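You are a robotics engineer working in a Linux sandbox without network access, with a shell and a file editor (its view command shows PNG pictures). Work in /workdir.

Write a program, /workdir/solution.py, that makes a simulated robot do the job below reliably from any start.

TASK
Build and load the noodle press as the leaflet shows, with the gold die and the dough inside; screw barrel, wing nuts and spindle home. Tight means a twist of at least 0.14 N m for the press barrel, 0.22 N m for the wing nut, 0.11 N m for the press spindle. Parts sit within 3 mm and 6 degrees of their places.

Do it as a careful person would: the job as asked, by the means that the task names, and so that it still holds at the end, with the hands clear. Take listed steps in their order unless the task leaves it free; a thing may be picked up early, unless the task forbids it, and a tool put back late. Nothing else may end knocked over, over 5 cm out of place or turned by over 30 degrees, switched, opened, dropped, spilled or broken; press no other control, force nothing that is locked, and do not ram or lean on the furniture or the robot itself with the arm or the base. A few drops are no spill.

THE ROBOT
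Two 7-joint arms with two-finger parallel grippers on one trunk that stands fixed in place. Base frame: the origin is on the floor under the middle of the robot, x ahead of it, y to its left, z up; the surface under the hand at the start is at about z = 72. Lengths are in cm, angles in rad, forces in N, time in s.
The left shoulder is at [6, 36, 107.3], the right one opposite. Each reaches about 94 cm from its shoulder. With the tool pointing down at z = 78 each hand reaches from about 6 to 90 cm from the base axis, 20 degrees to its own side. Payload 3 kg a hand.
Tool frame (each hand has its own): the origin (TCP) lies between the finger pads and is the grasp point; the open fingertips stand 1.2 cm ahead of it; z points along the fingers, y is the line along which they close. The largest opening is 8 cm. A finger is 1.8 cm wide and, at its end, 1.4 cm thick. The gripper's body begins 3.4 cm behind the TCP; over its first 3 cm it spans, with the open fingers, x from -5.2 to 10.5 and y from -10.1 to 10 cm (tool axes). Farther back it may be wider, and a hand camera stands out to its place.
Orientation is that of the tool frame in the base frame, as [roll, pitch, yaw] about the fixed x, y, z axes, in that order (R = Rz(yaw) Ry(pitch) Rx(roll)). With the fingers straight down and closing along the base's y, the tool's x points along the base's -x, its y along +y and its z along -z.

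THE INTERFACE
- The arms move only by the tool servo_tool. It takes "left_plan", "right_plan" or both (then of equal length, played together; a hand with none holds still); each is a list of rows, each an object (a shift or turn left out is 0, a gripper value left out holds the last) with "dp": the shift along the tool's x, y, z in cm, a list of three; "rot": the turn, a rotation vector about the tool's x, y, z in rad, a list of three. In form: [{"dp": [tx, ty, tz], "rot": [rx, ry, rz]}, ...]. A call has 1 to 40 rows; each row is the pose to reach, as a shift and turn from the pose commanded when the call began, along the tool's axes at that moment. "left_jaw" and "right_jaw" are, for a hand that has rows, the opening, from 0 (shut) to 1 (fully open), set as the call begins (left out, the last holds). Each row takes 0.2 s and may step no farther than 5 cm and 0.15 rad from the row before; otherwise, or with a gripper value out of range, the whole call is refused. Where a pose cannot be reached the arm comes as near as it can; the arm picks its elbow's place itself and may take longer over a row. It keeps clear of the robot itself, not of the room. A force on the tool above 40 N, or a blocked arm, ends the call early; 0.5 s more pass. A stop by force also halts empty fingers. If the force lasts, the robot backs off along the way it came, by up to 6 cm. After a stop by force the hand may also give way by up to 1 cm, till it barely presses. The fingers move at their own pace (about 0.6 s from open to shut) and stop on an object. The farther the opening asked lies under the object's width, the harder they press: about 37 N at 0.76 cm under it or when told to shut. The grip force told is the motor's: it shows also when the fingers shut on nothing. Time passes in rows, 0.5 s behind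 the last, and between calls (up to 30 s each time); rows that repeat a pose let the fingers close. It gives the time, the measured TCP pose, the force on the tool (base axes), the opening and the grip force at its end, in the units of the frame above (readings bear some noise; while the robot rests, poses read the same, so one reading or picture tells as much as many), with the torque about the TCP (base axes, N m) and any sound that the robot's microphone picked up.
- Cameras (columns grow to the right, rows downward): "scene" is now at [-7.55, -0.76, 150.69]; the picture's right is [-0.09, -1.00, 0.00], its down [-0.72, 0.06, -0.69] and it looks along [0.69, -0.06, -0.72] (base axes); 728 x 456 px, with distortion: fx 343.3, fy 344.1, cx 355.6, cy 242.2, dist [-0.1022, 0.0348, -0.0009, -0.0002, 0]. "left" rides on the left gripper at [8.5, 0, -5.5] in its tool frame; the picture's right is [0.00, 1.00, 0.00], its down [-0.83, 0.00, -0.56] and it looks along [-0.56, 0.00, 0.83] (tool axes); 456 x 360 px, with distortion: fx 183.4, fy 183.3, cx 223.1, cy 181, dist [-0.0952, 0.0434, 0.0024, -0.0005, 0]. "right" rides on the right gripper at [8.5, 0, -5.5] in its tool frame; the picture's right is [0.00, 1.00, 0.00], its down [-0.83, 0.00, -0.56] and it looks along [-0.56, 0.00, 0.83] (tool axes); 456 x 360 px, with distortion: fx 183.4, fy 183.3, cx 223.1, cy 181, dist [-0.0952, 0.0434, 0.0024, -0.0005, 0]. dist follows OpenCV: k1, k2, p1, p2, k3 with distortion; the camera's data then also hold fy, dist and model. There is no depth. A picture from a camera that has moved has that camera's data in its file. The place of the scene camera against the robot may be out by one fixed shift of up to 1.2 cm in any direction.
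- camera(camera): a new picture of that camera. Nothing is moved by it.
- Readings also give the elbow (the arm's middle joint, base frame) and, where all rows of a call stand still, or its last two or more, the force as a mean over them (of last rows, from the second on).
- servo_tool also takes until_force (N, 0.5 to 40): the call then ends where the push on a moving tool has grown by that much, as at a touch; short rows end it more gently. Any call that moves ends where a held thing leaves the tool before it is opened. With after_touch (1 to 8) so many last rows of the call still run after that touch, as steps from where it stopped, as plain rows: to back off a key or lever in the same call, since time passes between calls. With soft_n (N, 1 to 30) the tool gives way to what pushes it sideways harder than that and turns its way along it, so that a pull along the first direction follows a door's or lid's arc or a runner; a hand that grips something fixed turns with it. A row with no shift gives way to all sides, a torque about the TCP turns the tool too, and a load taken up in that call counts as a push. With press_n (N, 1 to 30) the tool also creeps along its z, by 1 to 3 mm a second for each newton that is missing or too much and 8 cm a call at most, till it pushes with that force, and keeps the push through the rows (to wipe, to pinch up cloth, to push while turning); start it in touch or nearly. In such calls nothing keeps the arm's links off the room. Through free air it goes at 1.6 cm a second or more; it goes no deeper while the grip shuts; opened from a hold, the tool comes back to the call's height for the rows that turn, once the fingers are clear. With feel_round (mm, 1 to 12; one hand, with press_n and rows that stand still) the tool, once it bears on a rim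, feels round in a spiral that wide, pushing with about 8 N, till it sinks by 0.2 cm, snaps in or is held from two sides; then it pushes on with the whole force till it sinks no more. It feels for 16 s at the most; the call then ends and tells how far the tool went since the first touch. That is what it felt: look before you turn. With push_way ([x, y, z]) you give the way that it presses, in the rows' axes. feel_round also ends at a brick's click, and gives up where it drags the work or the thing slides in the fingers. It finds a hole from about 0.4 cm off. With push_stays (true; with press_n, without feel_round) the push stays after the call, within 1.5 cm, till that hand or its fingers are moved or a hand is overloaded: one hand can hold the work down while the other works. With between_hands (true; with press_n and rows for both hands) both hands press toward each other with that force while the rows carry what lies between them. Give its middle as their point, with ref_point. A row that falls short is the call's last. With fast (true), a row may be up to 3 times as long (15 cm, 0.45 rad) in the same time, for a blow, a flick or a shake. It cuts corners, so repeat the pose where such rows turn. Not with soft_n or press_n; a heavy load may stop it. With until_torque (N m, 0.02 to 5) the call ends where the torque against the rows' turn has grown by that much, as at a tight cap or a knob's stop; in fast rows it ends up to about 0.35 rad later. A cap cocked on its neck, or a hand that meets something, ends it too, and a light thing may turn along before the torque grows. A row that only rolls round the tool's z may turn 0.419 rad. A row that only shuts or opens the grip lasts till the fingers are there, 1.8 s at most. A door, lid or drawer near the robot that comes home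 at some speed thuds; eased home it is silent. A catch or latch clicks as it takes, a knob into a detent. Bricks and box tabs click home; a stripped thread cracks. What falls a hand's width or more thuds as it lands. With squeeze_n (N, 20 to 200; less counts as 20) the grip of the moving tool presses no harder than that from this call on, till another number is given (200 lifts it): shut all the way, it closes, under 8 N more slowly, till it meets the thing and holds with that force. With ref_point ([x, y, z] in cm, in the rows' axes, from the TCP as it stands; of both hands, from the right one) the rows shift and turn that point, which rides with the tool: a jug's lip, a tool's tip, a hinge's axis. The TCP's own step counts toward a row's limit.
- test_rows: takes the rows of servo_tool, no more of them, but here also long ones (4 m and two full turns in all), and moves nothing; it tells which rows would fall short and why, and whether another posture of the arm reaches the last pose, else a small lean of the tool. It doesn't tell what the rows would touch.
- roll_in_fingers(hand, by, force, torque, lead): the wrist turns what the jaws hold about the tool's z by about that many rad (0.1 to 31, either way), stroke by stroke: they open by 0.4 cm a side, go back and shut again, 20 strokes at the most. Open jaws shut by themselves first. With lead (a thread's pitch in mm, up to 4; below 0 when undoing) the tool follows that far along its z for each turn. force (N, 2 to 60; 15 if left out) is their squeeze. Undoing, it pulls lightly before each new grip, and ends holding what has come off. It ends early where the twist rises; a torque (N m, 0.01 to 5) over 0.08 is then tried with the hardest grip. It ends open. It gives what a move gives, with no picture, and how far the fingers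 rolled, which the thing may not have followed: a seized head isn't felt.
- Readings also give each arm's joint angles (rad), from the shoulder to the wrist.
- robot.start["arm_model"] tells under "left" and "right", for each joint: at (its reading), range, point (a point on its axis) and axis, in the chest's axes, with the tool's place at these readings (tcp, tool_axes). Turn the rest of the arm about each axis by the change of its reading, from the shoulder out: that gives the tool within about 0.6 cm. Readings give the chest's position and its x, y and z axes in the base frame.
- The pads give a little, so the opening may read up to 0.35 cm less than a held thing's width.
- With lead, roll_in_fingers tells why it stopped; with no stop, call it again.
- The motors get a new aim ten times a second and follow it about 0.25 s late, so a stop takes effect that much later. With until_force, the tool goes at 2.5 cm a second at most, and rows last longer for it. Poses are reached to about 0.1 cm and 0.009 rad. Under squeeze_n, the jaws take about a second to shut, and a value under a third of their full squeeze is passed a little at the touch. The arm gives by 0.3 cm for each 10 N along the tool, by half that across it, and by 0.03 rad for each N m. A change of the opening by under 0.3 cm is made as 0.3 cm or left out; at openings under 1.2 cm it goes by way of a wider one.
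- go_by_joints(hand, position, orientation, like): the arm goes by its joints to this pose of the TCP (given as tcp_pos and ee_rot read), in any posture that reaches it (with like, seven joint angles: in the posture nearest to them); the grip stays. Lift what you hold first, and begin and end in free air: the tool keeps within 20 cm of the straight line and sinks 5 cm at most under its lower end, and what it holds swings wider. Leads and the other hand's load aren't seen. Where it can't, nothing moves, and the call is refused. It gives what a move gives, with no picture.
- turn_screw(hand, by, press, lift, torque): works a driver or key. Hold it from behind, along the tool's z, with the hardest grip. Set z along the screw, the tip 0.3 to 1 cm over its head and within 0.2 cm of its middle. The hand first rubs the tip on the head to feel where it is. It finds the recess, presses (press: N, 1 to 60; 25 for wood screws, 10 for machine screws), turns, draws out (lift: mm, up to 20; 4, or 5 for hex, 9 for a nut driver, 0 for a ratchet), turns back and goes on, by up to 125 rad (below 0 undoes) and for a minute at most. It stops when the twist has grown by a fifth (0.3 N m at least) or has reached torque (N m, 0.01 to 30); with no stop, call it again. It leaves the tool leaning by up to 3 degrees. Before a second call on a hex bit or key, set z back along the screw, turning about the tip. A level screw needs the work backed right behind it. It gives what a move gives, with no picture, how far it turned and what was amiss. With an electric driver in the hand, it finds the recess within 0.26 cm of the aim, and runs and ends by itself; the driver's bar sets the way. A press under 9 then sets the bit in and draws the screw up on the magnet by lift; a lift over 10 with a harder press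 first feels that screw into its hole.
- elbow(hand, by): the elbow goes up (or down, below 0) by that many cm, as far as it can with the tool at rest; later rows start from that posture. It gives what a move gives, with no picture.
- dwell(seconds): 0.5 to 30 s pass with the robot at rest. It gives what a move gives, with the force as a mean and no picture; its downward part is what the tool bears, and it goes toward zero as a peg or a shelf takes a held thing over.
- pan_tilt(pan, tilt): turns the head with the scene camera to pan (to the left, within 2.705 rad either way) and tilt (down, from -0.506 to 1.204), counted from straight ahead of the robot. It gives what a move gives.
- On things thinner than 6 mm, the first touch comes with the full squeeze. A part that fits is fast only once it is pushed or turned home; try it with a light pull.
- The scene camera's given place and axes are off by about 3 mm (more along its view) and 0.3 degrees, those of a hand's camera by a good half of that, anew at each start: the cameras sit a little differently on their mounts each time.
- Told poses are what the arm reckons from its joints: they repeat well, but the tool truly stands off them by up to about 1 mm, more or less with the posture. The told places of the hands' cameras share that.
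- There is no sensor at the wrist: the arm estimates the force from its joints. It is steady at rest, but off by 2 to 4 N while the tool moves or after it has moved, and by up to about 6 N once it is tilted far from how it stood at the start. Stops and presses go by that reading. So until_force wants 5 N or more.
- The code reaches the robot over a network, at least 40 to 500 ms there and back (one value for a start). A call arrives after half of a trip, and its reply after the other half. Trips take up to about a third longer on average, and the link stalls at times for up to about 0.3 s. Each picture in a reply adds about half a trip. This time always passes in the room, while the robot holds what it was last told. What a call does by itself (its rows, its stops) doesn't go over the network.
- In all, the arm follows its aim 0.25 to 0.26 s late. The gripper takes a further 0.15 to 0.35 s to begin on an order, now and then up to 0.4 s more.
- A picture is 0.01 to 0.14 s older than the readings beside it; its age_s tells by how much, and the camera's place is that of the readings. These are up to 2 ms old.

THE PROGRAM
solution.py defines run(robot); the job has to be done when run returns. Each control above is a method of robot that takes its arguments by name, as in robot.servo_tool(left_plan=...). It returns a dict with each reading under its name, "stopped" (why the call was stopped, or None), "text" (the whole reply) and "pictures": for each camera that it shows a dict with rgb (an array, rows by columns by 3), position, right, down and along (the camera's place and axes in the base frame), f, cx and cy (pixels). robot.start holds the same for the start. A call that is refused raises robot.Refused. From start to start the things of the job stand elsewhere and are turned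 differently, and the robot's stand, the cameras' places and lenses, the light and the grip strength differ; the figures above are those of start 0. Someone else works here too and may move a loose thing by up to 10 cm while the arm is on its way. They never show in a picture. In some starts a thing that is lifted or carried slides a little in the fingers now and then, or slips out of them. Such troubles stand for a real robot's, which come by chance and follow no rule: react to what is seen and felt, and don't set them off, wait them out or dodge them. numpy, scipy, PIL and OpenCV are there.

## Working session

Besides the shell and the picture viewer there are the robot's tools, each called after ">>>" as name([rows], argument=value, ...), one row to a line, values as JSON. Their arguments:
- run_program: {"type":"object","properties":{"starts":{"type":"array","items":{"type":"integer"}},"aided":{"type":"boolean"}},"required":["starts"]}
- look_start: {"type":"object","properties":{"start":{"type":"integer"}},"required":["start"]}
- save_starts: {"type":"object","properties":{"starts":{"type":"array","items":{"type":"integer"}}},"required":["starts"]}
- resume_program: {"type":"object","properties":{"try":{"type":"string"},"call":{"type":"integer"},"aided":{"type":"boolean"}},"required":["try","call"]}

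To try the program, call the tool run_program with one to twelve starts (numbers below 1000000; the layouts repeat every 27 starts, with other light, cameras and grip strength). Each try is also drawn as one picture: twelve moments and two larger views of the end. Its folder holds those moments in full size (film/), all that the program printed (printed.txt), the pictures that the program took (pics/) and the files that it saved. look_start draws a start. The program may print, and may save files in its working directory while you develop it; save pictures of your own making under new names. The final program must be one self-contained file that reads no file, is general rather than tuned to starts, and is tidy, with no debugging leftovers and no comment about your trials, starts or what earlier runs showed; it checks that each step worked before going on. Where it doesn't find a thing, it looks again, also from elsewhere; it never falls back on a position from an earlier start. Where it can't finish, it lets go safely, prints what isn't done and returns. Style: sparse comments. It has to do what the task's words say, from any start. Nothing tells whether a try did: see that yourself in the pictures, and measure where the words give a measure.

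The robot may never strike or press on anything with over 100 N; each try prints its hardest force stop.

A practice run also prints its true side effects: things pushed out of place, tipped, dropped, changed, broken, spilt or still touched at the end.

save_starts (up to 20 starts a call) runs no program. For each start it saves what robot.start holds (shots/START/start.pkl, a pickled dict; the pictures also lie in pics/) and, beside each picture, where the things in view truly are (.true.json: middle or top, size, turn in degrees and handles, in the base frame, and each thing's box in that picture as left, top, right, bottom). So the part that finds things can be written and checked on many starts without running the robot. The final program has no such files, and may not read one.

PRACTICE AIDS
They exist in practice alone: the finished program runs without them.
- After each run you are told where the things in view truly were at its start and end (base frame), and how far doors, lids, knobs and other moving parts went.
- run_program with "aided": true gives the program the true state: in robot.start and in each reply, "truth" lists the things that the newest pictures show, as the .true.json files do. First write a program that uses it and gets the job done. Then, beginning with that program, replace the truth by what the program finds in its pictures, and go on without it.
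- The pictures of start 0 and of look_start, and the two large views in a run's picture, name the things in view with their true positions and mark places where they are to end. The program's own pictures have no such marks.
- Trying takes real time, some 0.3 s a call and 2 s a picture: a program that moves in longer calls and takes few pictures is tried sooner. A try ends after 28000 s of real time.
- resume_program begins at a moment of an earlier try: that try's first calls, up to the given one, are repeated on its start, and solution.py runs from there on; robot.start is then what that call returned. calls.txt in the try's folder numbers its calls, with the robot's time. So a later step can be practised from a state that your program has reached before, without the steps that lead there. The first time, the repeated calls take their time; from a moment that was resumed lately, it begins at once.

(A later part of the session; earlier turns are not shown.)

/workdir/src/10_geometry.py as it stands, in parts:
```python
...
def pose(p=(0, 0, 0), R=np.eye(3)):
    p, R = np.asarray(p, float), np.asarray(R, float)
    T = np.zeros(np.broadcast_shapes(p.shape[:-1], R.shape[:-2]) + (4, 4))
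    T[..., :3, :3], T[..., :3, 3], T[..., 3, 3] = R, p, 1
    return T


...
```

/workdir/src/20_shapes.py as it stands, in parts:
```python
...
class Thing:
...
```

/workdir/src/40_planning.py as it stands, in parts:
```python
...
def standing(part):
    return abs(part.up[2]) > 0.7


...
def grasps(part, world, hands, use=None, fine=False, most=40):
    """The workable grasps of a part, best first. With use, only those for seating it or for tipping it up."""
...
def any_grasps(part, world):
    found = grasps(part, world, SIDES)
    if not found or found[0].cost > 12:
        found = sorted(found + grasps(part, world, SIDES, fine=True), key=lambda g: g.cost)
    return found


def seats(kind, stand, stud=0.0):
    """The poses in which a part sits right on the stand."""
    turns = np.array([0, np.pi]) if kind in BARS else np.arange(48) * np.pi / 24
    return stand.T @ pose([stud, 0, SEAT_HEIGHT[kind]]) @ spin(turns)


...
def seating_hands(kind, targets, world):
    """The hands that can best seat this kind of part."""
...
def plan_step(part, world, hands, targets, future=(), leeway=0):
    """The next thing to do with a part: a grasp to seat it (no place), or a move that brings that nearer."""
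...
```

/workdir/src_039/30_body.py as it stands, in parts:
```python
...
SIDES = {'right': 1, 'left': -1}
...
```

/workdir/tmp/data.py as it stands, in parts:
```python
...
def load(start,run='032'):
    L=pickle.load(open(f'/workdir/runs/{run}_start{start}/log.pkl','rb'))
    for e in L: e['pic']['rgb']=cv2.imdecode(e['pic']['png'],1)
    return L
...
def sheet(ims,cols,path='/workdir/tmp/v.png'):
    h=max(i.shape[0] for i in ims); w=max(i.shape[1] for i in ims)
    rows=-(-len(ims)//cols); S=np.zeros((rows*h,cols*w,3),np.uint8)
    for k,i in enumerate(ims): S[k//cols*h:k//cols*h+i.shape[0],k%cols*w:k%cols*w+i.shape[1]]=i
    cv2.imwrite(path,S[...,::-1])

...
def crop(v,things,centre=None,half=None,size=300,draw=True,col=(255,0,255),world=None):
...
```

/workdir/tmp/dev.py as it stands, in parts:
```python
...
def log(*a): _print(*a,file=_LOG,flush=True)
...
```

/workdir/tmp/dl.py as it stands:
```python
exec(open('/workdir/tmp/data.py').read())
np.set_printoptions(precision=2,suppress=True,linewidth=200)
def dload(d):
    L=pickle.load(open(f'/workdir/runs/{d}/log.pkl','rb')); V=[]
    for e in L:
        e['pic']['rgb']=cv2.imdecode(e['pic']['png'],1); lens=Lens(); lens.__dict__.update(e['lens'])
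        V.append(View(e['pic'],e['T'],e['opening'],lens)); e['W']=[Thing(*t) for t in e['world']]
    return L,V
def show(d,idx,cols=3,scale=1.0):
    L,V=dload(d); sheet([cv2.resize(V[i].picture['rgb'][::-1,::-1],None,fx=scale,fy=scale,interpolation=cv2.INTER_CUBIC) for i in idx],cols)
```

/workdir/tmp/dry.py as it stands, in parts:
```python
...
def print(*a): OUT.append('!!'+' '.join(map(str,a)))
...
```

```bash
cd /workdir; cat > tmp/t9.py <<'E'
import sys
exec(open('/workdir/tmp/dl.py').read())
L,V=dload('040_start26')
W=L[62]['W']
for t in W: print(t.kind,t.p,t.up)
nuts=[t for t in W if t.kind=='nut']
stand=[t for t in W if t.kind=='stand'][0]
for part in nuts:
    world=[t for t in W if t is not part]
    print('nut',part.p,part.up,standing(part))
    for use in ('tip up',None):
        g=grasps(part,world,SIDES,use); print(use,len(g),[(x.hand,x.hold.width,round(x.cost,1)) for x in g[:5]])
    g=any_grasps(part,world); print(len(g),[(x.hand,x.hold.width,round(x.cost,1)) for x in g[:5]])
    for stud in (-7,7):
        targets=seats('nut',stand,stud); hands=seating_hands('nut',targets,world)
        m=plan_step(part,world,hands,targets); print(stud,hands,m and (m.cost,m.grasp.hold,m.place[:3,3]))
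E
python3 tmp/t9.py; grep -n "RESTS" -A14 src/55_find.py | head -50; for s in 26 25; do echo "=== $s"; grep -v "stroke\|more screw\|survey\|again\|out of reach\|elbow" runs/040_start$s/log.txt | cut -c1-170 | grep -n "nut\|dough" | head -n 48; done
```

```text
board [72.97 -8.03 72.6 ] [-0. -0.  1.]
rails [77.99 13.47 72.6 ] [-0. -0.  1.]
block [ 82.45 -34.04  72.6 ] [-0. -0.  1.]
leaflet [ 95. -17.  72.] [0. 0. 1.]
stand [ 77.44 -10.82  72.6 ] [-0. -0.  1.]
cup [ 77.44 -10.82  75.4 ] [-0.  0.  1.]
bridge [ 77.44 -10.82  80.  ] [0. 0. 1.]
die [ 77.44 -10.82  80.7 ] [-0. -0.  1.]
barrel [ 77.44 -10.82  83.1 ] [-0.  0.  1.]
dough [ 77.44 -10.82  82.8 ] [-0.  0.  1.]
piston [ 77.44 -10.82  85.9 ] [-0. -0.  1.]
yoke [ 77.44 -10.82  88.8 ] [-0. -0.  1.]
spindle [ 76.18 -47.89  73.93] [0. 1. 0.]
ribbon die [63.98 16.96 73.1 ] [-0.  0.  1.]
nut [59.14  3.61 73.4 ] [-0.02  1.    0.01]
nut [63.43 -1.56 73.3 ] [ 0.    0.84 -0.54]
nut [59.14  3.61 73.4 ] [-0.02  1.    0.01] False
tip up 3 [('left', 3.7, np.float64(5.5)), ('left', 3.7, np.float64(8.0)), ('left', 3.7, np.float64(18.8))]
None 42 [('right', 1.56, np.float64(1.6)), ('right', 1.56, np.float64(1.6)), ('left', 1.56, np.float64(1.6)), ('left', 1.56, np.float64(1.6)), ('right', 1.56, np.float64(3.0))]
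42 [('right', 1.56, np.float64(1.6)), ('right', 1.56, np.float64(1.6)), ('left', 1.56, np.float64(1.6)), ('left', 1.56, np.float64(1.6)), ('right', 1.56, np.float64(3.0))]
-7 ['right'] (np.float64(21.149592424486766), Hold(axis=array([1., 0., 0.]), anchor=(0, 0, 0.75), rise=0.0, width=3.7, opening=5.2, use='tip up', cost=3, pinch=False, frail=True), array([60.18,  5.53, 74.77]))
7 ['right'] (np.float64(21.149592424486766), Hold(axis=array([1., 0., 0.]), anchor=(0, 0, 0.75), rise=0.0, width=3.7, opening=5.2, use='tip up', cost=3, pinch=False, frail=True), array([60.18,  5.53, 74.77]))
nut [63.43 -1.56 73.3 ] [ 0.    0.84 -0.54] False
tip up 6 [('right', 3.7, np.float64(10.3)), ('left', 3.7, np.float64(10.3)), ('right', 3.7, np.float64(12.3)), ('left', 3.7, np.float64(12.3)), ('right', 3.7, np.float64(21.6))]
None 37 [('right', 1.56, np.float64(9.3)), ('left', 1.56, np.float64(9.3)), ('right', 1.56, np.float64(10.6)), ('right', 1.56, np.float64(10.6)), ('right', 1.56, np.float64(10.6))]
37 [('right', 1.56, np.float64(9.3)), ('left', 1.56, np.float64(9.3)), ('right', 1.56, np.float64(10.6)), ('right', 1.56, np.float64(10.6)), ('right', 1.56, np.float64(10.6))]
-7 ['right'] None
7 ['right'] None
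5:RESTS = {
6-    'board': [(Z, 0.6, 0)], 'stand': [(Z, 0, 0)], 'ribbon die': [(Z, 0.5, 0)], 'die': [(Z, 0.5, 0)],
7-    'bridge': [(Z, 0.8, 0), (-Z, 0.8, 0.2)], 'yoke': [(Z, 0.6, 0), (Y, 1.5, 0.2)],
8-    'cup': [(Z, 1.8, 0), (-Z, 1.8, 0.15), ((0, 1, 0.07), 2.65, 0.15)],
9-    'barrel': [(Z, 2.9, 0), (-Z, 2.9, 0.15), ((0, 1, -0.13), 2.4, 0.15)],
10-    'dough': [(Z, 1.6, 0), (Y, 1.43, 0.15)],
11-    'piston': [(Z, 1.5, 0), (-Z, 1.5, 0.15), ((0, 1, -0.35), 1.35, 0.15)],
12-    'nut': [((0.34, 0.94, 0), 0.82, 0), ((-0.34, 0.94, 0), 0.82, 0), ((0, 0.84, -0.545), 0.7, 0.03),
13-            (Z, 1.05, 0.03), (-Z, 1.05, 0.15)],
14-    'spindle': [(Y, 1.93, 0), (-Z, 3.15, 0.15)],
15-}
16-
17-
18-def calibrate(views):
19-    """Sets a camera's colour gains by the green board, and its place by the finger pads."""
--
90:    heat = top_view(views, maps, 0.8 + RESTS[kind][0][1]) ** 2 * (GRID[..., 0] < 97)
91-    heat = cv2.GaussianBlur(heat, (0, 0), 0.6 * SHAPES[kind].radius, borderType=cv2.BORDER_CONSTANT)
92-    if near is not None:
93-        heat *= norm((GRID - near)[..., :2]) < within
94-    found, peak = [], heat.max()
95-    while len(found) < (6 if LOOKS[kind] is METAL else 3) and heat.max() > max(0.2 * peak, 0.003):
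96-        found.append(GRID[np.unravel_index(heat.argmax(), heat.shape)])
97-        heat[norm(GRID - found[-1]) < max(3, 0.4 * SHAPES[kind].radius)] = 0
98-    return found
99-
100-
101-def nearest_rest(thing):
102:    rests = [(unit(np.array(up, float)), height, against) for up, height, against in RESTS[thing.kind]]
103-    if thing.kind in ROUND:
104-        rests = [(np.r_[norm(up[:2]) * unit(thing.up[:2]), up[2]], height, against) for up, height, against in rests]
105-    return max(rests, key=lambda rest: rest[0] @ thing.up)
106-
107-
108-def footing(thing, world):
109-    """How far the thing floats above the floor."""
110-    points = carry(thing.T, thing.shape.points)
111-    return (points[:, 2] - floor_height(points, world)).min()
112-
113-
114-def lean_axis(point, radius, world):
115-    """The axis about which a thing at this point could lean on an edge or a rail; zero on even ground."""
116-    around = np.vstack([ring(share * radius, 16) for share in (0.3, 0.6, 0.9)])
--
168:        for (up, height, against), lean in itertools.product(RESTS[kind], (0, 0.45) if axis.any() else (0,)):
169-            on_end = abs(up[2]) == 1
170-            count = 1 if on_end and kind in (*ROUND, 'ribbon die') else 48 if radius > 6 else 20
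171-            start = pose(R=turn(swing(unit(np.array(up, float)), Z)))
172-            for yaw in -np.arange(max(count // 2, 1) if on_end else count) * 2 * np.pi / count:
173-                thing = Thing(kind, pose(spot + (floor.min() + height) * Z, turn(axis * lean)) @ spin(yaw) @ start)
=== 26
5:  81 #36 v11 look dough 0.99 [ 87.33 -10.84  74.15] t12 ERR [-0.27  0.06 -0.05] t0
6:  83 #38 v12 both dough 0.94 [ 87.53 -10.79  74.12] t5 ERR [-0.07  0.11 -0.08] t0 0.98 0.95
7:  83 #38 v12 move dough 7.46 [ 87.53 -10.79  74.12] t5 right hold((0, 0, 0), 2.78, 'seat') [ 64.37 -10.92  74.95]
8:  94 #44 v12 pinch dough 2.82 2.82 0.20 0.50 0.50
9:  99 #48 v12 pinch dough 2.81 2.75 0.70 1.10 0.50
10:  99 #48 v12 grip dough 2.75 0.50 [0.   0.04 0.02]
11: 101 #50 v13 held dough 0.52 [ 87.53 -10.66  78.56] t5 ERR [-0.17  0.04 -0.24] t7 44.17 [-0.04 -0.02 -0.03] 0.88
64:== dough at call 198
65: 401 #201 v37 look dough 0.93 [ 64.5  -10.91  74.2 ] t0 ERR [-0.1  -0.01  0.  ] t0
66: 403 #203 v38 both dough 0.83 [ 64.51 -10.91  74.2 ] t0 ERR [-0.09 -0.01  0.  ] t0 0.93 0.72
67: 403 #203 v38 move dough 0.00 [ 64.51 -10.91  74.2 ] t0 right hold((0, 0, 0), 2.78, 'seat') False
68: 414 #209 v38 pinch dough 2.82 2.82 0.40 0.90 0.80
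69: 414 #209 v38 grip dough 2.82 0.80 [-0.05  0.02  0.05]
70: 415 #211 v39 held dough 0.64 [ 64.51 -11.05  78.57] t9 ERR [ 0.01 -0.15 -0.13] t0 43.76 [-0.13 -0.    0.1 ] 0.39
71: 419 #213 v40 held dough 0.55 [ 77.51 -10.8   89.49] t0 ERR [ 0.01 -0.1  -0.11] t9 43.65 [-0.04 -0.01  0.09] 0.26
73: 423 #215 v40 lower dough 3.75 [ 77.4  -10.9   86.55] t0 [-1.3, -0.7, 1.0]
75: 425 #218 v41 bore dough 0.23 10
104:== nut at call 276
105: 540 #278 v54 look nut 0.73 [68.08  0.31 73.42] t90 ERR [-0.12 -0.09  0.02] t90 y162
106: 543 #280 v55 both nut 0.74 [68.08  0.29 73.42] t90 ERR [-0.12 -0.11  0.02] t90 y162 0.73 0.76
107: 543 #280 v55 move nut 7.12 [68.08  0.29 73.42] t90 right hold((0, 0, -0.25), 1.56, '') [63.06 -3.92 74.08]
108: 555 #283 v55 grip nut 1.65 21.00 [ 0.02 -0.02  0.05]
109: 572 #292 v56 look nut 0.75 [63.31 -3.71 73.42] t90 ERR [ 0.01 -0.01  0.02] t90 y172
110: 574 #294 v57 both nut 0.76 [63.33 -3.7  73.42] t90 ERR [0.03 0.   0.02] t90 y172 0.74 0.78
111: 574 #294 v57 move nut 25.21 [63.33 -3.7  73.42] t90 left hold((0, 0, 0.75), 3.7, 'tip up') [63.88 -3.49 74.75]
112: 582 #297 v57 grip nut 3.63 21.40 [-0.02 -0.02 -0.01]
114:!! nut: the nut slipped in the fingers
115: 588 #302 v58 lost nut 0.81 [63.48 -1.6  73.3 ] t123 ERR [ 0.08 -0.1   0.  ] t123 y-171 [np.float64(0.8051674189620903)]
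116:== nut at call 302
117: 588 #302 v58 both nut 0.00
118: 609 #306 v60 doubt nut 0.75 [63.43 -1.56 73.3 ] t123 ERR [ 0.03 -0.06  0.  ] t123 y-171
119:!! nut: there is no way to take the nut
120:== nut at call 307
121: 628 #307 v60 both nut 0.00
122: 652 #311 v62 doubt nut 0.69 [63.41 -1.55 73.3 ] t123 ERR [ 0.01 -0.05  0.  ] t123 y-171
123:!! nut: there is no way to take the nut
126:== nut at call 329
127: 691 #329 v70 both nut 0.00
128: 725 #333 v72 doubt nut 0.76 [63.43 -1.56 73.3 ] t123 ERR [ 0.03 -0.06  0.  ] t123 y-171
129:!! nut: there is no way to take the nut
130:== nut at call 334
131: 749 #334 v72 both nut 0.00
132: 778 #338 v74 doubt nut 0.76 [63.43 -1.56 73.3 ] t123 ERR [ 0.03 -0.06  0.  ] t123 y-171
133:!! nut: there is no way to take the nut
134:== nut at call 339
135: 803 #339 v74 both nut 0.00
136: 827 #343 v76 doubt nut 0.77 [63.45 -1.55 73.3 ] t123 ERR [ 0.05 -0.05  0.  ] t123 y-171
137:!! nut: there is no way to take the nut
=== 25
2:  53 #20 v8 look nut 0.69 [ 73.1  -15.79  73.42] t90 ERR [0.2  0.01 0.02] t90 y-24
3:  56 #22 v9 both nut 0.71 [ 73.07 -15.81  73.46] t93 ERR [ 0.17 -0.01  0.06] t90 y-24 0.79 0.79
4:  56 #22 v9 move nut 20.07 [ 73.07 -15.81  73.46] t93 right hold((0, 0, 0.75), 3.7, 'tip up') [ 68.17 -15.4   74.02]
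5:  65 #25 v9 grip nut 3.77 41.30 [0.04 0.04 0.04]
57:== dough at call 153
58: 314 #156 v29 look dough 0.73 [ 71.8  -38.5   73.43] t90 ERR [0.   0.1  0.03] t90
59: 316 #158 v30 both dough 0.70 [ 71.81 -38.48  73.43] t90 ERR [0.01 0.12 0.03] t90 0.87 0.82
60: 316 #158 v30 move dough 13.47 [ 71.81 -38.48  73.43] t90 right hold((0, 0, 0.4), 2.78, 'tip up') [ 72.15 -29.22  74.76]
61: 334 #165 v30 pinch dough 2.82 2.81 1.00 0.60 1.20
62: 334 #165 v30 grip dough 2.81 1.20 [-0.   -0.02  0.  ]
63: 335 #167 v31 held dough 0.45 [ 71.77 -38.59  77.97] t88 ERR [ 0.07 -0.09  0.07] t90 44.39 [ 0.13 -0.03  0.01] 0.68
64: 352 #175 v32 look dough 0.99 [ 71.95 -29.64  74.2 ] t0 ERR [-0.05 -0.14  0.  ] t180
65: 354 #177 v33 both dough 0.95 [ 71.95 -29.61  74.2 ] t0 ERR [-0.05 -0.11  0.  ] t180 0.99 0.92
66: 354 #177 v33 move dough 0.00 [ 71.95 -29.61  74.2 ] t0 right hold((0, 0, 0), 2.78, 'seat') False
67: 365 #183 v33 pinch dough 2.82 2.81 0.00 0.10 0.10
68: 370 #187 v33 pinch dough 2.81 2.83 0.00 0.00 0.20
69: 376 #191 v33 pinch dough 2.80 2.74 0.10 0.00 0.00
70: 381 #195 v33 pinch dough 2.78 2.76 0.50 0.40 0.40
71: 386 #199 v33 pinch dough 2.75 2.76 0.30 0.10 0.20
72: 391 #203 v33 pinch dough 2.69 2.69 0.90 0.10 0.00
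73: 396 #207 v33 pinch dough 2.63 2.62 1.00 1.10 0.80
74: 396 #207 v33 grip dough 2.62 0.80 [ 0.04  0.01 -0.02]
75: 397 #209 v34 held dough 0.48 [ 71.82 -29.86  78.44] t8 ERR [-0.08 -0.26 -0.16] t180 38.74 [-0.24 -0.05  0.11] 0.65
76: 402 #211 v35 held dough 0.55 [77.36 -2.85 89.55] t1 ERR [ 0.16 -0.35 -0.25] t172 39.64 [ 0.   -0.04  0.17] 0.39
78: 405 #213 v35 lower dough 3.76 [77.42 -3.13 86.56] t0 [0.2, -1.8, 1.1]
80: 408 #216 v36 bore dough 0.13 10
105:== nut at call 261
106: 493 #264 v47 look nut 0.83 [63.84  6.42 73.42] t90 ERR [0.04 0.12 0.02] t90 y11
107: 495 #266 v48 both nut 0.80 [63.79  6.38 73.42] t90 ERR [-0.01  0.08  0.02] t90 y11 0.81 0.79
108: 495 #266 v48 move nut 2.65 [63.79  6.38 73.42] t90 right hold((0, 0, -0.25), 1.56, '') [63.32  5.75 73.92]
109: 507 #269 v48 grip nut 1.51 41.00 [ 0.03  0.02 -0.02]
110: 524 #278 v49 look nut 0.85 [63.    5.63 73.42] t90 ERR [0.   0.03 0.02] t90 y-64
111: 527 #280 v50 both nut 0.87 [63.02  5.63 73.42] t90 ERR [0.02 0.03 0.02] t90 y-64 0.85 0.88
112: 527 #280 v50 move nut 12.69 [63.02  5.63 73.42] t90 left hold((0, 0, 0.75), 3.7, 'tip up') [62.77  6.09 74.75]
113: 534 #283 v50 grip nut 3.60 41.30 [-0.03 -0.09  0.05]
114: 548 #291 v51 look nut 0.64 [62.91  5.86 73.65] t0 ERR [-0.09  0.06  0.05] t0 y17
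115: 551 #293 v52 both nut 0.63 [62.93  5.89 73.65] t0 ERR [-0.07  0.09  0.05] t0 y17 0.65 0.67
116: 551 #293 v52 move nut 0.00 [62.93  5.89 73.65] t0 left hold((0, 0, 0), 3.8, 'seat') False
117: 558 #296 v52 grip nut 3.72 41.00 [-0.04  0.04 -0.07]
118: 566 #300 v53 held nut 0.63 [78.34  3.83 94.06] t1 ERR [-0.06 -0.07 -0.04] t1 y166 66.24 [ 0.05  0.02 -0.  ] 0.84
120: 571 #303 v53 lower nut 0.77 [78.22  3.97 91.22] t0 [3.7, -1.7, 4.7]
121: 575 #304 v53 sweep nut 1.43 -3.82
124: 665 #338 v54 seated nut 0.64 [78.33  4.02 90.52] t0 ERR [0.03 0.02 0.12] t0 y54 [0.22 0.06 0.07]
125:== nut at call 338
126: 677 #342 v55 look nut 0.78 [ 67.69 -14.7   73.42] t90 ERR [-0.11 -0.    0.02] t90 y0
127: 681 #345 v56 both nut 0.81 [ 67.73 -14.72  73.42] t90 ERR [-0.07 -0.02  0.02] t90 y0 0.77 0.86
128: 681 #345 v56 move nut 26.00 [ 67.73 -14.72  73.42] t90 right hold((0, 0, 0.75), 3.7, 'tip up') [ 62.76 -15.13  74.76]
129: 689 #348 v56 grip nut 3.60 41.20 [0.   0.07 0.06]
```

```bash
cd /workdir; cat > tmp/t10.py <<'E'
import pickle,numpy as np
L=pickle.load(open('runs/040_start25/log.pkl','rb'))
for i in (0,5,6,29,30,31,32,33,34,35,36):
    for t in L[i]['truth']:
        if 'dough' in t['name']: print(i,{k:v for k,v in t.items() if k not in('box','name')})
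R=pickle.load(open('runs/040_start25/readings.pkl','rb'))
for r in R:
    if 158<=r['call']<=214: print(r['call'],r['name'],round(r['time'],1),{k:(round(v,3) if isinstance(v,float) else v) for k,v in r['opts'].items()},r.get('tcp_pos'),r.get('opening'),r.get('grasp_force'),r.get('contact_force'),(r['stopped'] or '')[:60])
E
python3 tmp/t10.py; ls runs/040_start25; cat runs/040_start25/printed.txt | head -30
```

```text
0 {'centre': [71.8, -38.6, 73.4], 'size': [3.0, 2.9, 3.2], 'yaw': 175.0, 'tilt': 90, 'foot_top_z': [71.7, 75.2]}
5 {'centre': [71.8, -38.6, 73.4], 'size': [3.0, 2.9, 3.2], 'yaw': 175.0, 'tilt': 90, 'foot_top_z': [71.7, 75.2]}
6 {'centre': [71.8, -38.6, 73.4], 'size': [3.0, 2.9, 3.2], 'yaw': 175.0, 'tilt': 90, 'foot_top_z': [71.7, 75.2]}
29 {'centre': [71.8, -38.6, 73.4], 'size': [3.0, 2.9, 3.2], 'yaw': 175.0, 'tilt': 90, 'foot_top_z': [71.7, 75.2]}
30 {'centre': [71.8, -38.6, 73.4], 'size': [3.0, 2.9, 3.2], 'yaw': 175.0, 'tilt': 90, 'foot_top_z': [71.7, 75.2]}
31 {'centre': [71.7, -38.5, 77.9], 'size': [3.0, 2.9, 3.2], 'yaw': 175.0, 'tilt': 90, 'foot_top_z': [76.2, 79.7]}
32 {'centre': [72.0, -29.5, 74.2], 'size': [3.0, 2.9, 3.2], 'yaw': -132.0, 'tilt': 180, 'foot_top_z': [72.6, 75.8]}
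33 {'centre': [72.0, -29.5, 74.2], 'size': [3.0, 2.9, 3.2], 'yaw': -132.0, 'tilt': 180, 'foot_top_z': [72.6, 75.8]}
34 {'centre': [71.9, -29.6, 78.6], 'size': [3.0, 2.9, 3.2], 'yaw': -134.0, 'tilt': 180, 'foot_top_z': [77.0, 80.2]}
35 {'centre': [77.2, -2.5, 89.8], 'size': [3.0, 2.9, 3.2], 'yaw': -87.0, 'tilt': 172, 'foot_top_z': [87.9, 91.6]}
36 {'centre': [77.7, -2.9, 82.8], 'size': [3.0, 2.9, 3.2], 'yaw': -87.0, 'tilt': 180, 'foot_top_z': [81.2, 84.4]}
159 servo_tool 324.2 {'right_plan': 26, 'right_jaw': 0.575} [71.79, -38.17, 78.64] 4.58 0.1 [-1.6, -0.2, -2.5] 
160 servo_tool 325.4 {'right_plan': 3} [71.91, -38.03, 78.58] 4.58 0.1 [-1.8, 0.5, -3.3] 
161 servo_tool 328.9 {'until_force': 9.3, 'right_plan': 14} [71.84, -38.11, 73.59] 4.58 0.1 [-1.1, 0.3, -1.3] 
162 servo_tool 330.4 {'squeeze_n': 20, 'right_plan': 1, 'right_jaw': 0.438} [71.85, -38.11, 73.6] 3.6 0.1 [-1.1, 0.3, -1.4] 
163 servo_tool 331.8 {'right_plan': 2, 'right_jaw': 0.352} [71.85, -38.11, 73.61] 2.81 1.0 [-1.1, 0.3, -1.1] 
164 dwell 332.9 {'seconds': 0.5} None None None None 
165 dwell 334.1 {'seconds': 0.5} None None None None 
166 servo_tool 335.3 {'right_plan': 3} [71.79, -38.11, 78.07] 2.81 1.1 [-0.7, 0.4, -3.8] 
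168 servo_tool 339.5 {'right_plan': 11} [72.14, -29.09, 76.82] 2.81 1.5 [2.7, -0.3, 0.0] 
169 elbow 341.4 {'hand': 'right', 'by': 30} [72.14, -29.06, 76.84] 2.81 0.5 [1.3, 1.1, 0.1] 
170 servo_tool 344.5 {'until_force': 5.5, 'right_plan': 9} [72.16, -29.41, 74.84] 2.81 1.5 [0.6, 0.2, 0.5] 
171 servo_tool 346.0 {'right_plan': 2, 'right_jaw': 0.575} [72.16, -29.4, 74.84] 4.61 0.0 [0.6, 0.2, 0.7] 
172 servo_tool 347.2 {'right_plan': 2} [72.16, -29.46, 79.77] 4.61 0.0 [1.5, -0.3, -0.3] 
173 servo_tool 351.0 {'right_plan': 15, 'right_jaw': 1.0} [72.23, -29.42, 86.05] 7.99 0.2 [0.4, -0.3, -0.6] 
174 elbow 352.2 {'hand': 'right', 'by': 30} [72.16, -29.36, 86.0] 7.99 0.0 [1.0, -0.6, 0.4] 
176 servo_tool 354.3 {'right_plan': 3, 'right_jaw': 0.575} [72.21, -29.47, 80.03] 5.5 0.1 [-0.7, -2.2, -0.8] 
178 servo_tool 356.2 {'right_plan': 2, 'right_jaw': 0.575} [72.01, -29.62, 80.08] 4.61 0.0 [1.0, -0.2, -0.1] 
179 servo_tool 359.7 {'until_force': 6.1, 'right_plan': 14} [71.92, -29.6, 74.91] 4.61 0.0 [0.1, -0.1, 1.1] 
180 servo_tool 361.1 {'squeeze_n': 20, 'right_plan': 1, 'right_jaw': 0.438} [71.92, -29.6, 74.92] 3.6 0.0 [0.1, -0.1, 1.2] 
181 servo_tool 363.1 {'right_plan': 2, 'right_jaw': 0.352} [71.92, -29.6, 74.92] 2.81 0.0 [0.1, -0.2, 1.1] 
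182 dwell 364.3 {'seconds': 0.5} None None None None 
183 dwell 365.4 {'seconds': 0.5} None None None None 
184 servo_tool 367.0 {'squeeze_n': 20, 'right_plan': 2, 'right_jaw': 0.443} [71.96, -29.63, 74.99] 3.5 0.1 [-0.7, -0.4, 0.7] 
185 servo_tool 368.4 {'right_plan': 2, 'right_jaw': 0.351} [71.96, -29.63, 74.99] 2.83 0.0 [-0.8, -0.3, 0.7] 
186 dwell 369.6 {'seconds': 0.5} None None None None 
187 dwell 370.7 {'seconds': 0.5} None None None None 
188 servo_tool 371.8 {'squeeze_n': 20, 'right_plan': 1, 'right_jaw': 0.448} [71.96, -29.63, 74.99] 3.55 0.1 [-0.8, -0.4, 0.7] 
189 servo_tool 373.7 {'right_plan': 2, 'right_jaw': 0.35} [71.96, -29.63, 74.99] 2.74 0.1 [-0.8, -0.3, 0.7] 
190 dwell 374.9 {'seconds': 0.5} None None None None 
191 dwell 376.1 {'seconds': 0.5} None None None None 
192 servo_tool 377.6 {'squeeze_n': 20, 'right_plan': 2, 'right_jaw': 0.438} [71.98, -29.6, 74.94] 3.55 0.1 [0.5, -0.9, 0.4] 
193 servo_tool 379.1 {'right_plan': 2, 'right_jaw': 0.347} [71.99, -29.6, 74.96] 2.76 0.5 [0.4, -0.9, 0.4] 
194 dwell 380.2 {'seconds': 0.5} None None None None 
195 dwell 381.4 {'seconds': 0.5} None None None None 
196 servo_tool 382.4 {'squeeze_n': 20, 'right_plan': 1, 'right_jaw': 0.443} [71.99, -29.6, 74.96] 3.55 0.0 [0.4, -0.9, 0.4] 
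197 servo_tool 383.7 {'right_plan': 2, 'right_jaw': 0.344} [71.99, -29.6, 74.96] 2.76 0.3 [0.5, -0.9, 0.3] 
198 dwell 384.8 {'seconds': 0.5} None None None None 
199 dwell 386.0 {'seconds': 0.5} None None None None 
200 servo_tool 387.2 {'squeeze_n': 20, 'right_plan': 1, 'right_jaw': 0.448} [71.99, -29.6, 74.96] 3.55 0.1 [0.5, -0.9, 0.4] 
201 servo_tool 388.6 {'right_plan': 2, 'right_jaw': 0.336} [71.99, -29.6, 74.97] 2.69 0.9 [0.5, -1.0, 0.6] 
202 dwell 389.8 {'seconds': 0.5} None None None None 
203 dwell 391.0 {'seconds': 0.5} None None None None 
204 servo_tool 392.2 {'squeeze_n': 20, 'right_plan': 1, 'right_jaw': 0.438} [71.99, -29.6, 74.97] 3.48 0.1 [0.5, -0.9, 0.4] 
205 servo_tool 393.7 {'right_plan': 2, 'right_jaw': 0.329} [71.99, -29.6, 74.98] 2.62 1.0 [0.5, -1.0, 0.5] 
206 dwell 394.9 {'seconds': 0.5} None None None None 
207 dwell 396.0 {'seconds': 0.5} None None None None 
208 servo_tool 397.2 {'right_plan': 3} [71.97, -29.64, 79.33] 2.62 1.2 [-0.8, 0.1, -1.1] 
210 servo_tool 402.0 {'right_plan': 17} [77.39, -2.7, 90.63] 2.62 0.7 [0.0, -1.1, -1.3] 
212 servo_tool 403.5 {'right_plan': 2} [77.48, -2.89, 89.01] 2.62 1.0 [-0.5, -1.0, 1.1] 
213 servo_tool 405.3 {'until_force': 6.0, 'right_plan': 6} [77.45, -2.99, 87.65] 2.62 0.9 [0.2, -1.8, 1.1] 
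214 servo_tool 406.8 {'right_plan': 2, 'right_jaw': 0.472} [77.44, -2.97, 87.67] 3.82 0.0 [-0.5, -0.7, 0.2] 
calls.txt
film
film.png
log.pkl
log.txt
pics
printed.txt
readings.pkl
solution.py
states.pkl
bridge: the bridge slipped in the fingers
nut: the nut slipped in the fingers
nut: there is no way to take the nut
nut: there is no way to take the nut
nut: there is no way to take the nut
nut: there is no way to take the nut
nut: there is no way to take the nut
nut: there is no way to take the nut
nut: there is no way to take the nut
nut: there is no way to take the nut
nut: there is no way to take the nut
nut: there is no way to take the nut
nut: there is no way to take the nut
nut: there is no way to take the nut
Not done: nut, spindle
end at 1169 s
```

```bash
cd /workdir; grep -h "pinch dough" runs/03[3-9]_start*/log.txt runs/040_start*/log.txt | awk '{print $6}' | sort | uniq -c; grep -c "pinch dough" runs/03[3-9]_start*/log.txt runs/040_start*/log.txt | tr '\n' ' '
```

```text
      2 2.53
      6 2.59
      2 2.63
      9 2.64
      4 2.69
     13 2.70
     27 2.75
      6 2.78
      8 2.80
     56 2.81
     33 2.82
     42 2.86
     42 2.92
runs/034_start1/log.txt:0 runs/034_start14/log.txt:0 runs/034_start16/log.txt:0 runs/034_start17/log.txt:0 runs/034_start18/log.txt:0 runs/034_start22/log.txt:0 runs/034_start6/log.txt:0 runs/034_start9/log.txt:0 runs/035_start11/log.txt:0 runs/035_start14/log.txt:0 runs/035_start6/log.txt:0 runs/035_start9/log.txt:0 runs/036_start10/log.txt:0 runs/036_start11/log.txt:0 runs/036_start16/log.txt:0 runs/036_start17/log.txt:0 runs/036_start2/log.txt:0 runs/036_start33/log.txt:0 runs/036_start4/log.txt:0 runs/036_start8/log.txt:0 runs/037_start10/log.txt:0 runs/037_start12/log.txt:0 runs/037_start14/log.txt:0 runs/037_start15/log.txt:0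 runs/037_start16/log.txt:0 runs/037_start18/log.txt:0 runs/037_start4/log.txt:0 runs/037_start8/log.txt:0 runs/038_start10/log.txt:21 runs/038_start14/log.txt:37 runs/038_start15/log.txt:33 runs/038_start16/log.txt:21 runs/038_start18/log.txt:21 runs/038_start20/log.txt:25 runs/038_start4/log.txt:20 runs/038_start8/log.txt:0 runs/039_start1/log.txt:7 runs/039_start10/log.txt:5 runs/039_start11/log.txt:6 runs/039_start16/log.txt:13 runs/039_start17/log.txt:3 runs/039_start19/log.txt:2 runs/039_start2/log.txt:2 runs/039_start21/log.txt:1 runs/039_start25/log.txt:2 runs/039_start33/log.txt:1 runs/039_start4/log.txt:1 runs/039_start8/log.txt:1 runs/040_start13/log.txt:2 runs/040_start16/log.txt:2 runs/040_start19/log.txt:1 runs/040_start22/log.txt:4 runs/040_start23/log.txt:1 runs/040_start24/log.txt:1 runs/040_start25/log.txt:8 runs/040_start26/log.txt:3 runs/040_start3/log.txt:3 runs/040_start5/log.txt:1 runs/040_start7/log.txt:1 runs/040_start8/log.txt:1 
```

```bash
cd /workdir; for f in runs/039_start*/log.txt runs/040_start*/log.txt; do echo "== $f"; grep "pinch dough\|move dough\|!! dough" $f | cut -c1-130 | awk '{ if ($4=="pinch") printf("   [%s %s %s %s %s]", $6,$7,$8,$9,$10); else printf("\n%s", $0)}'; echo; done 2>/dev/null | grep -v '^$' | cut -c1-420
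```

```text
== runs/039_start1/log.txt
 374 #191 v34 move dough 0.00 [ 56.15 -14.29  73.6 ] t0 right hold((0, 0, 0), 2.78, 'seat') False   [2.82 2.80 1.40 1.00 1.00]
!! dough: the dough slipped out of the fingers
 393 #207 v39 move dough 0.00 [ 56.14 -14.24  73.6 ] t0 right hold((0, 0, 0), 2.78, 'seat') False   [2.82 2.92 2.10 0.00 0.00]   [2.81 2.76 1.40 1.20 1.60]
!! dough: the dough slipped out of the fingers
 417 #227 v44 move dough 0.00 [ 56.21 -14.18  73.6 ] t0 right hold((0, 0, 0), 2.78, 'seat') False   [2.82 2.80 3.00 1.80 3.00]
!! dough: the dough slipped out of the fingers
 480 #262 v56 move dough 0.00 [ 61.74 -13.07  74.2 ] t0 right hold((0, 0, 0), 2.78, 'seat') False   [2.82 3.00 0.00 0.00 0.10]   [2.81 2.80 1.60 0.60 0.30]   [2.80 2.84 0.80 0.50 1.30]
== runs/039_start10/log.txt
 526 #177 v46 move dough 0.00 [60.57 -9.97 74.2 ] t0 right hold((0, 0, 0), 2.78, 'seat') False   [2.82 2.80 0.00 0.10 0.00]   [2.81 2.80 0.00 0.10 0.10]   [2.80 2.80 0.00 0.00 0.00]   [2.78 2.82 0.70 0.20 0.20]   [2.75 2.76 0.50 0.50 0.90]
== runs/039_start11/log.txt
 395 #178 v32 move dough 0.00 [ 58.42 -23.28  74.05] t2 right hold((0, 0, 0), 2.78, 'seat') False   [2.82 2.78 0.10 0.10 0.00]   [2.81 2.78 0.00 0.00 0.10]   [2.80 2.78 0.10 0.00 0.10]   [2.78 2.78 0.00 0.10 0.00]   [2.75 2.78 0.00 0.20 0.10]   [2.69 2.68 0.80 0.60 0.80]
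== runs/039_start16/log.txt
 431 #208 v35 move dough 2.93 [ 68.99 -19.    74.2 ] t0 right hold((0, 0, 0), 2.78, 'seat') False   [2.82 2.81 0.10 0.20 0.10]   [2.81 2.70 0.20 0.60 0.10]   [2.80 2.81 0.10 0.10 0.10]   [2.78 2.77 0.10 0.10 0.10]   [2.75 2.77 0.10 0.00 0.10]   [2.69 2.51 1.50 2.20 2.30]
!! dough: the dough slipped out of the fingers
 484 #244 v40 move dough 2.27 [ 69.02 -19.07  74.2 ] t0 right hold((0, 0, 0), 2.78, 'seat') False   [2.82 2.81 0.00 0.00 0.00]   [2.81 2.77 0.10 0.10 0.00]   [2.80 2.77 0.00 0.10 0.00]   [2.78 2.81 0.20 0.00 0.00]   [2.75 2.70 0.10 0.90 0.20]   [2.69 2.70 0.10 0.10 0.00]   [2.63 2.62 0.50 0.50 0.80]
== runs/039_start17/log.txt
 373 #185 v36 move dough 0.00 [ 60.81 -15.88  74.2 ] t0 right hold((0, 0, 0), 2.78, 'seat') False   [2.82 2.97 0.10 0.10 0.10]   [2.81 2.83 1.30 2.00 1.60]
!! dough: the dough is not in the fingers as it was taken
 460 #234 v53 move dough 0.00 [ 60.77 -16.01  74.2 ] t0 right hold((0, 0, 0), 2.78, 'seat') False   [2.82 2.66 2.40 2.20 1.20]
== runs/039_start19/log.txt
 541 #240 v64 move dough 0.00 [ 70.08 -42.71  73.6 ] t0 right hold((0, 0, 0), 2.78, 'seat') False   [2.82 2.80 1.20 0.40 0.60]   [2.81 2.83 0.40 0.70 1.00]
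== runs/039_start2/log.txt
 362 #186 v42 move dough 0.68 [ 56.83 -29.95  73.76] t15 right hold((0, 0, 0), 2.78, 'seat') [ 61.73 -30.5   74.95]   [2.82 2.64 1.50 1.70 1.60]
 384 #202 v45 move dough 0.00 [ 61.73 -30.27  74.2 ] t0 right hold((0, 0, 0), 2.78, 'seat') False   [2.82 2.83 1.00 0.80 0.80]
== runs/039_start21/log.txt
 529 #236 v46 move dough 0.12 [ 68.29 -16.78  74.2 ] t0 right hold((0, 0, 0), 2.78, 'seat') False   [2.82 2.66 1.10 2.00 1.30]
== runs/039_start25/log.txt
 324 #171 v26 move dough 11.81 [ 71.85 -38.55  73.43] t90 right hold((0, 0, 0.4), 2.78, 'tip up') [ 73.43 -32.07  74.76]   [2.82 2.66 2.20 1.70 1.90]
 356 #189 v29 move dough 0.00 [ 73.07 -32.49  74.2 ] t0 right hold((0, 0, 0), 2.78, 'seat') False   [2.82 2.81 1.40 0.80 0.50]
== runs/039_start33/log.txt
 289 #137 v28 move dough 0.00 [ 64.64 -38.77  73.6 ] t0 right hold((0, 0, 0), 2.78, 'seat') False   [2.82 2.66 1.70 1.60 1.10]
== runs/039_start4/log.txt
 496 #248 v49 move dough 0.00 [ 73.01 -31.47  74.2 ] t0 right hold((0, 0, 0), 2.78, 'seat') False   [2.82 2.86 1.20 0.90 0.50]
== runs/039_start8/log.txt
 423 #184 v39 move dough 2.18 [ 84.94 -35.33  73.6 ] t0 right hold((0, 0, 0), 2.78, 'seat') False   [2.82 2.83 1.30 0.70 1.00]
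== runs/040_start13/log.txt
 417 #205 v33 move dough 0.00 [ 80.7  -33.94  74.2 ] t0 right hold((0, 0, 0), 2.78, 'seat') False   [2.82 2.94 2.00 0.10 0.00]   [2.81 2.67 2.60 2.00 2.00]
== runs/040_start16/log.txt
 420 #213 v34 move dough 2.89 [ 69.02 -19.73  74.2 ] t0 right hold((0, 0, 0), 2.78, 'seat') False   [2.82 2.96 0.50 0.00 0.10]   [2.81 2.77 1.00 1.60 0.80]
== runs/040_start19/log.txt
 321 #151 v30 move dough 0.00 [ 70.07 -42.67  73.6 ] t0 right hold((0, 0, 0), 2.78, 'seat') False   [2.82 2.82 1.70 1.00 0.50]
== runs/040_start22/log.txt
 320 #168 v35 move dough 0.00 [ 59.29 -11.85  74.2 ] t0 right hold((0, 0, 0), 2.78, 'seat') False   [2.82 2.82 0.00 0.00 0.00]   [2.81 2.82 0.20 0.20 0.00]   [2.80 2.92 0.00 0.00 0.00]   [2.78 2.77 1.50 1.00 0.60]
== runs/040_start23/log.txt
 351 #154 v31 move dough 0.79 [68.15 -8.08 74.2 ] t0 right hold((0, 0, 0), 2.78, 'seat') False   [2.82 2.85 1.10 0.60 0.90]
== runs/040_start24/log.txt
 755 #269 v66 move dough 0.00 [60.78 -8.48 74.2 ] t0 right hold((0, 0, 0), 2.78, 'seat') False   [2.82 2.66 1.80 2.10 2.00]
== runs/040_start25/log.txt
 316 #158 v30 move dough 13.47 [ 71.81 -38.48  73.43] t90 right hold((0, 0, 0.4), 2.78, 'tip up') [ 72.15 -29.22  74.76]   [2.82 2.81 1.00 0.60 1.20]
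 354 #177 v33 move dough 0.00 [ 71.95 -29.61  74.2 ] t0 right hold((0, 0, 0), 2.78, 'seat') False   [2.82 2.81 0.00 0.10 0.10]   [2.81 2.83 0.00 0.00 0.20]   [2.80 2.74 0.10 0.00 0.00]   [2.78 2.76 0.50 0.40 0.40]   [2.75 2.76 0.30 0.10 0.20]   [2.69 2.69 0.90 0.10 0.00]   [2.63 2.62 1.00 1.10 0.80]
== runs/040_start26/log.txt
  83 #38 v12 move dough 7.46 [ 87.53 -10.79  74.12] t5 right hold((0, 0, 0), 2.78, 'seat') [ 64.37 -10.92  74.95]   [2.82 2.82 0.20 0.50 0.50]   [2.81 2.75 0.70 1.10 0.50]
 403 #203 v38 move dough 0.00 [ 64.51 -10.91  74.2 ] t0 right hold((0, 0, 0), 2.78, 'seat') False   [2.82 2.82 0.40 0.90 0.80]
== runs/040_start3/log.txt
 523 #242 v35 move dough 3.48 [ 85.3  -38.46  73.6 ] t0 right hold((0, 0, 0), 2.78, 'seat') False   [2.82 2.80 0.00 0.00 0.20]   [2.81 2.88 0.00 0.00 0.10]   [2.80 2.72 0.40 1.00 1.00]
== runs/040_start5/log.txt
 452 #217 v44 move dough 0.00 [ 60.73 -11.02  74.2 ] t0 right hold((0, 0, 0), 2.78, 'seat') False   [2.82 2.83 1.10 1.00 0.90]
== runs/040_start7/log.txt
 506 #256 v54 move dough 0.00 [ 58.44 -31.29  74.2 ] t0 right hold((0, 0, 0), 2.78, 'seat') False   [2.82 2.85 1.40 0.70 1.40]
== runs/040_start8/log.txt
 610 #262 v56 move dough 2.18 [ 85.01 -35.29  73.6 ] t0 right hold((0, 0, 0), 2.78, 'seat') False   [2.82 2.67 1.50 1.60 1.40]
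```

```bash
cd /workdir; cat > tmp/t11.py <<'E'
exec(open('/workdir/tmp/dl.py').read())
L,V=dload('040_start25')
ims=[]
for i in (29,30,31,32,33,34,35):
    t=[t for t in L[i]['truth'] if 'dough' in t['name']][0]
    ims.append(crop(V[i],[Thing('dough',pose(t['centre']))],size=380,draw=False))
sheet(ims,4)
E
python3 tmp/t11.py
```

```text
(no output)
```

View /workdir/tmp/v.png

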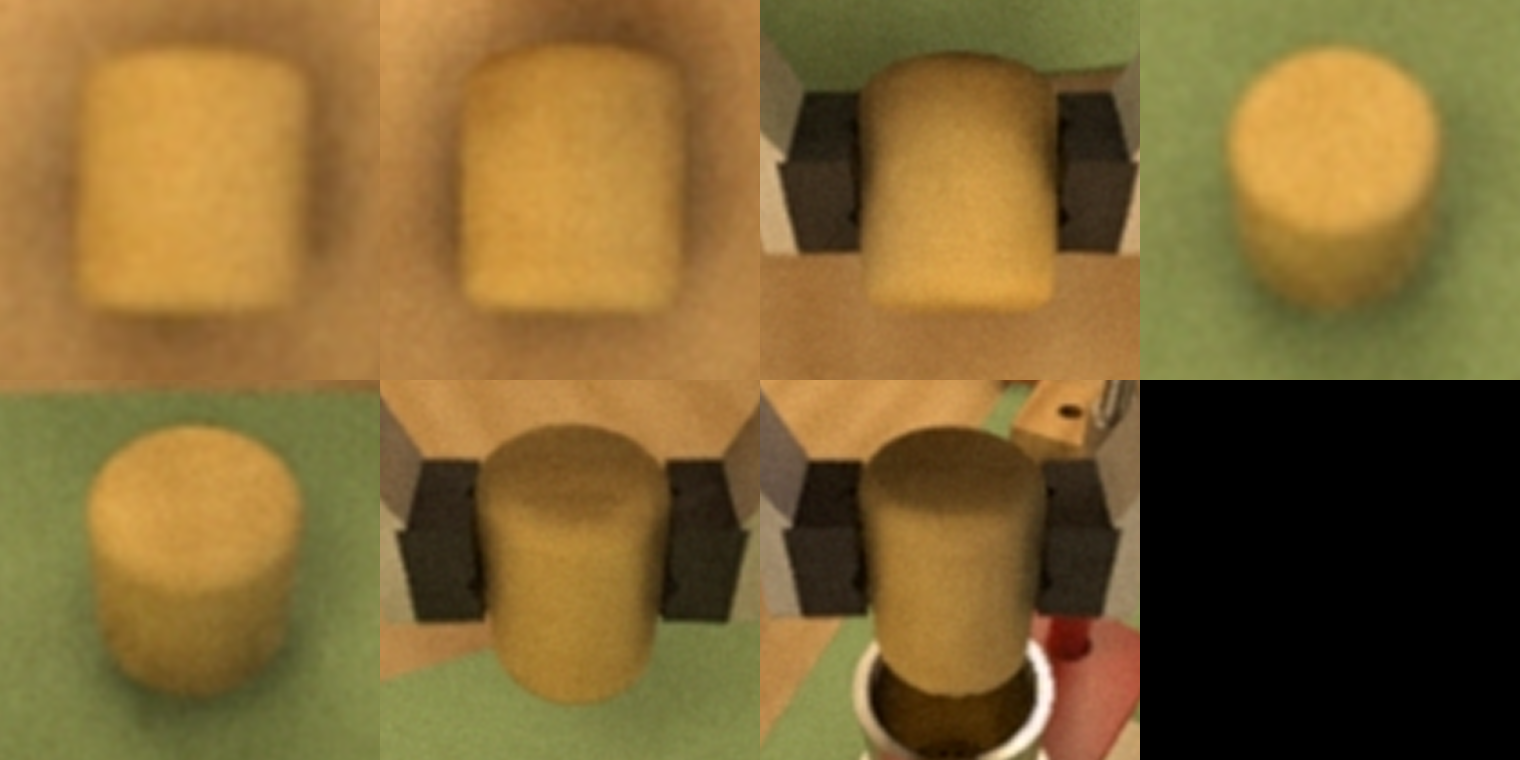

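```bash
cd /workdir; for f in runs/038_start*/log.txt; do echo "== $f"; grep "pinch dough\|move dough\|!! dough" $f | cut -c1-130 | awk '{ if ($4=="pinch") printf(" [%s %s %s %s]", $6,$7,$8,$9); else printf("\n|")}'; echo; done 2>/dev/null | grep -v '^$' | grep -v '^|$'| cut -c1-300; ls tmp | tr '\n' ' '; grep -l -i "broken" runs/*/* 2>/dev/null | head
```

```text
== runs/038_start10/log.txt
 [2.92 2.92 1.00 0.60] [2.86 2.88 1.20 1.60] [2.81 2.82 0.80 0.80] [2.92 2.92 0.40 1.40] [2.86 2.72 2.00 1.40] [2.81 2.84 0.90 1.10] [2.92 2.94 0.70 1.00] [2.86 2.88 1.40 1.50] [2.81 2.80 0.30 1.00] [2.75 2.76 1.30 0.90] [2.92 2.92 0.70 0.30] [2.86 2.84 0.60 0.50] [2.81 2.68 1.80 1.40] [2.75 2.68 1.
== runs/038_start14/log.txt
 [2.92 2.91 0.10 0.30] [2.86 2.86 0.60 0.40] [2.81 2.68 1.50 1.50] [2.75 2.73 0.10 0.00] [2.70 2.83 0.00 0.00] [2.64 2.83 0.10 0.10] [2.59 2.63 1.00 0.90] [2.92 2.91 0.10 0.00] [2.86 2.91 0.00 0.00] [2.81 2.83 1.40 1.00] [2.92 2.94 0.00 0.00] [2.86 2.83 0.00 0.10] [2.81 2.83 0.10 0.00] [2.75 2.83 0.
== runs/038_start15/log.txt
 [2.92 2.92 0.10 0.70] [2.86 2.86 0.80 1.10] [2.81 2.82 0.00 0.10] [2.75 2.75 1.10 0.50] [2.70 2.69 0.90 1.30] [2.92 2.96 0.80 0.40] [2.86 2.86 0.90 0.80] [2.81 2.82 0.90 0.70] [2.92 2.96 0.10 0.00] [2.86 2.86 0.10 0.10] [2.81 2.86 0.10 0.10] [2.75 2.62 2.00 1.70] [2.70 2.72 10.90 0.00] [2.64 2.65 1
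== runs/038_start16/log.txt
 [2.92 2.81 1.10 0.90] [2.86 3.04 0.10 0.10] [2.81 2.81 0.80 1.30] [2.92 2.96 0.00 0.00] [2.86 2.77 0.00 0.30] [2.81 2.96 0.00 0.00] [2.75 2.70 1.10 1.50] [2.92 2.81 0.80 0.10] [2.86 3.00 0.00 0.00] [2.81 2.81 0.50 0.30] [2.75 2.74 1.30 1.10] [2.92 2.89 0.00 0.10] [2.86 3.00 0.10 0.10] [2.81 2.74 1.
== runs/038_start18/log.txt
 [2.92 2.96 0.20 0.00] [2.86 2.96 0.10 0.00] [2.81 2.96 0.10 0.00] [2.75 2.70 0.50 1.50] [2.70 2.62 1.80 2.50] [2.92 2.91 0.80 1.50] [2.86 3.01 0.00 0.00] [2.81 2.74 1.50 1.10] [2.92 2.98 0.10 0.10] [2.86 2.70 2.00 1.60] [2.81 2.74 1.60 1.40] [2.92 2.86 1.20 0.70] [2.86 2.90 0.10 0.20] [2.81 2.75 2.
== runs/038_start20/log.txt
 [2.92 2.93 1.10 0.10] [2.86 2.85 0.40 0.70] [2.81 2.66 1.00 2.10] [2.75 2.75 0.00 0.00] [2.70 2.85 0.10 0.10] [2.64 2.58 1.10 1.40] [2.92 2.96 0.10 0.10] [2.86 2.89 0.40 0.60] [2.81 2.81 1.40 1.50] [2.92 2.94 0.20 0.60] [2.86 2.87 0.70 1.00] [2.81 2.79 2.00 0.70] [2.92 2.96 0.10 0.00] [2.86 2.87 0.
== runs/038_start4/log.txt
 [2.92 2.92 0.70 1.00] [2.86 3.03 0.00 0.00] [2.81 2.75 0.80 2.00] [2.92 2.89 0.50 0.50] [2.86 2.99 0.10 0.10] [2.81 2.65 2.00 1.70] [2.75 2.79 1.00 1.20] [2.92 2.92 1.00 0.50] [2.86 3.03 0.00 0.00] [2.81 2.75 0.70 1.20] [2.92 2.92 1.20 0.70] [2.86 3.03 0.00 0.10] [2.81 2.75 1.10 1.40] [2.92 2.89 0.
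== runs/038_start8/log.txt
base.py bundle.py closetest.py collect.py data.py dev.py dl.py droptest.py dry.py dryall.sh e1.py e2.py e3.py e4.py e5.py ex.sh ex_head.txt f1.txt f2.txt findtest.py geo.py last.sh lib.py list.py m1.py mkcollect.sh mkdev.sh mknuts.py mont.py nb.py nuts2.pkl nuttest.py ov.py p1.txt p2.txt par.sh plantest.py reach.py resume.py sheet.py sheet0.png sheet1.png sheet2.png shifttest.py standtest.py sub.py t.py t10.py t11.py t2.py t8.py t9.py truthcell.py v.png v1.png x.py 
```

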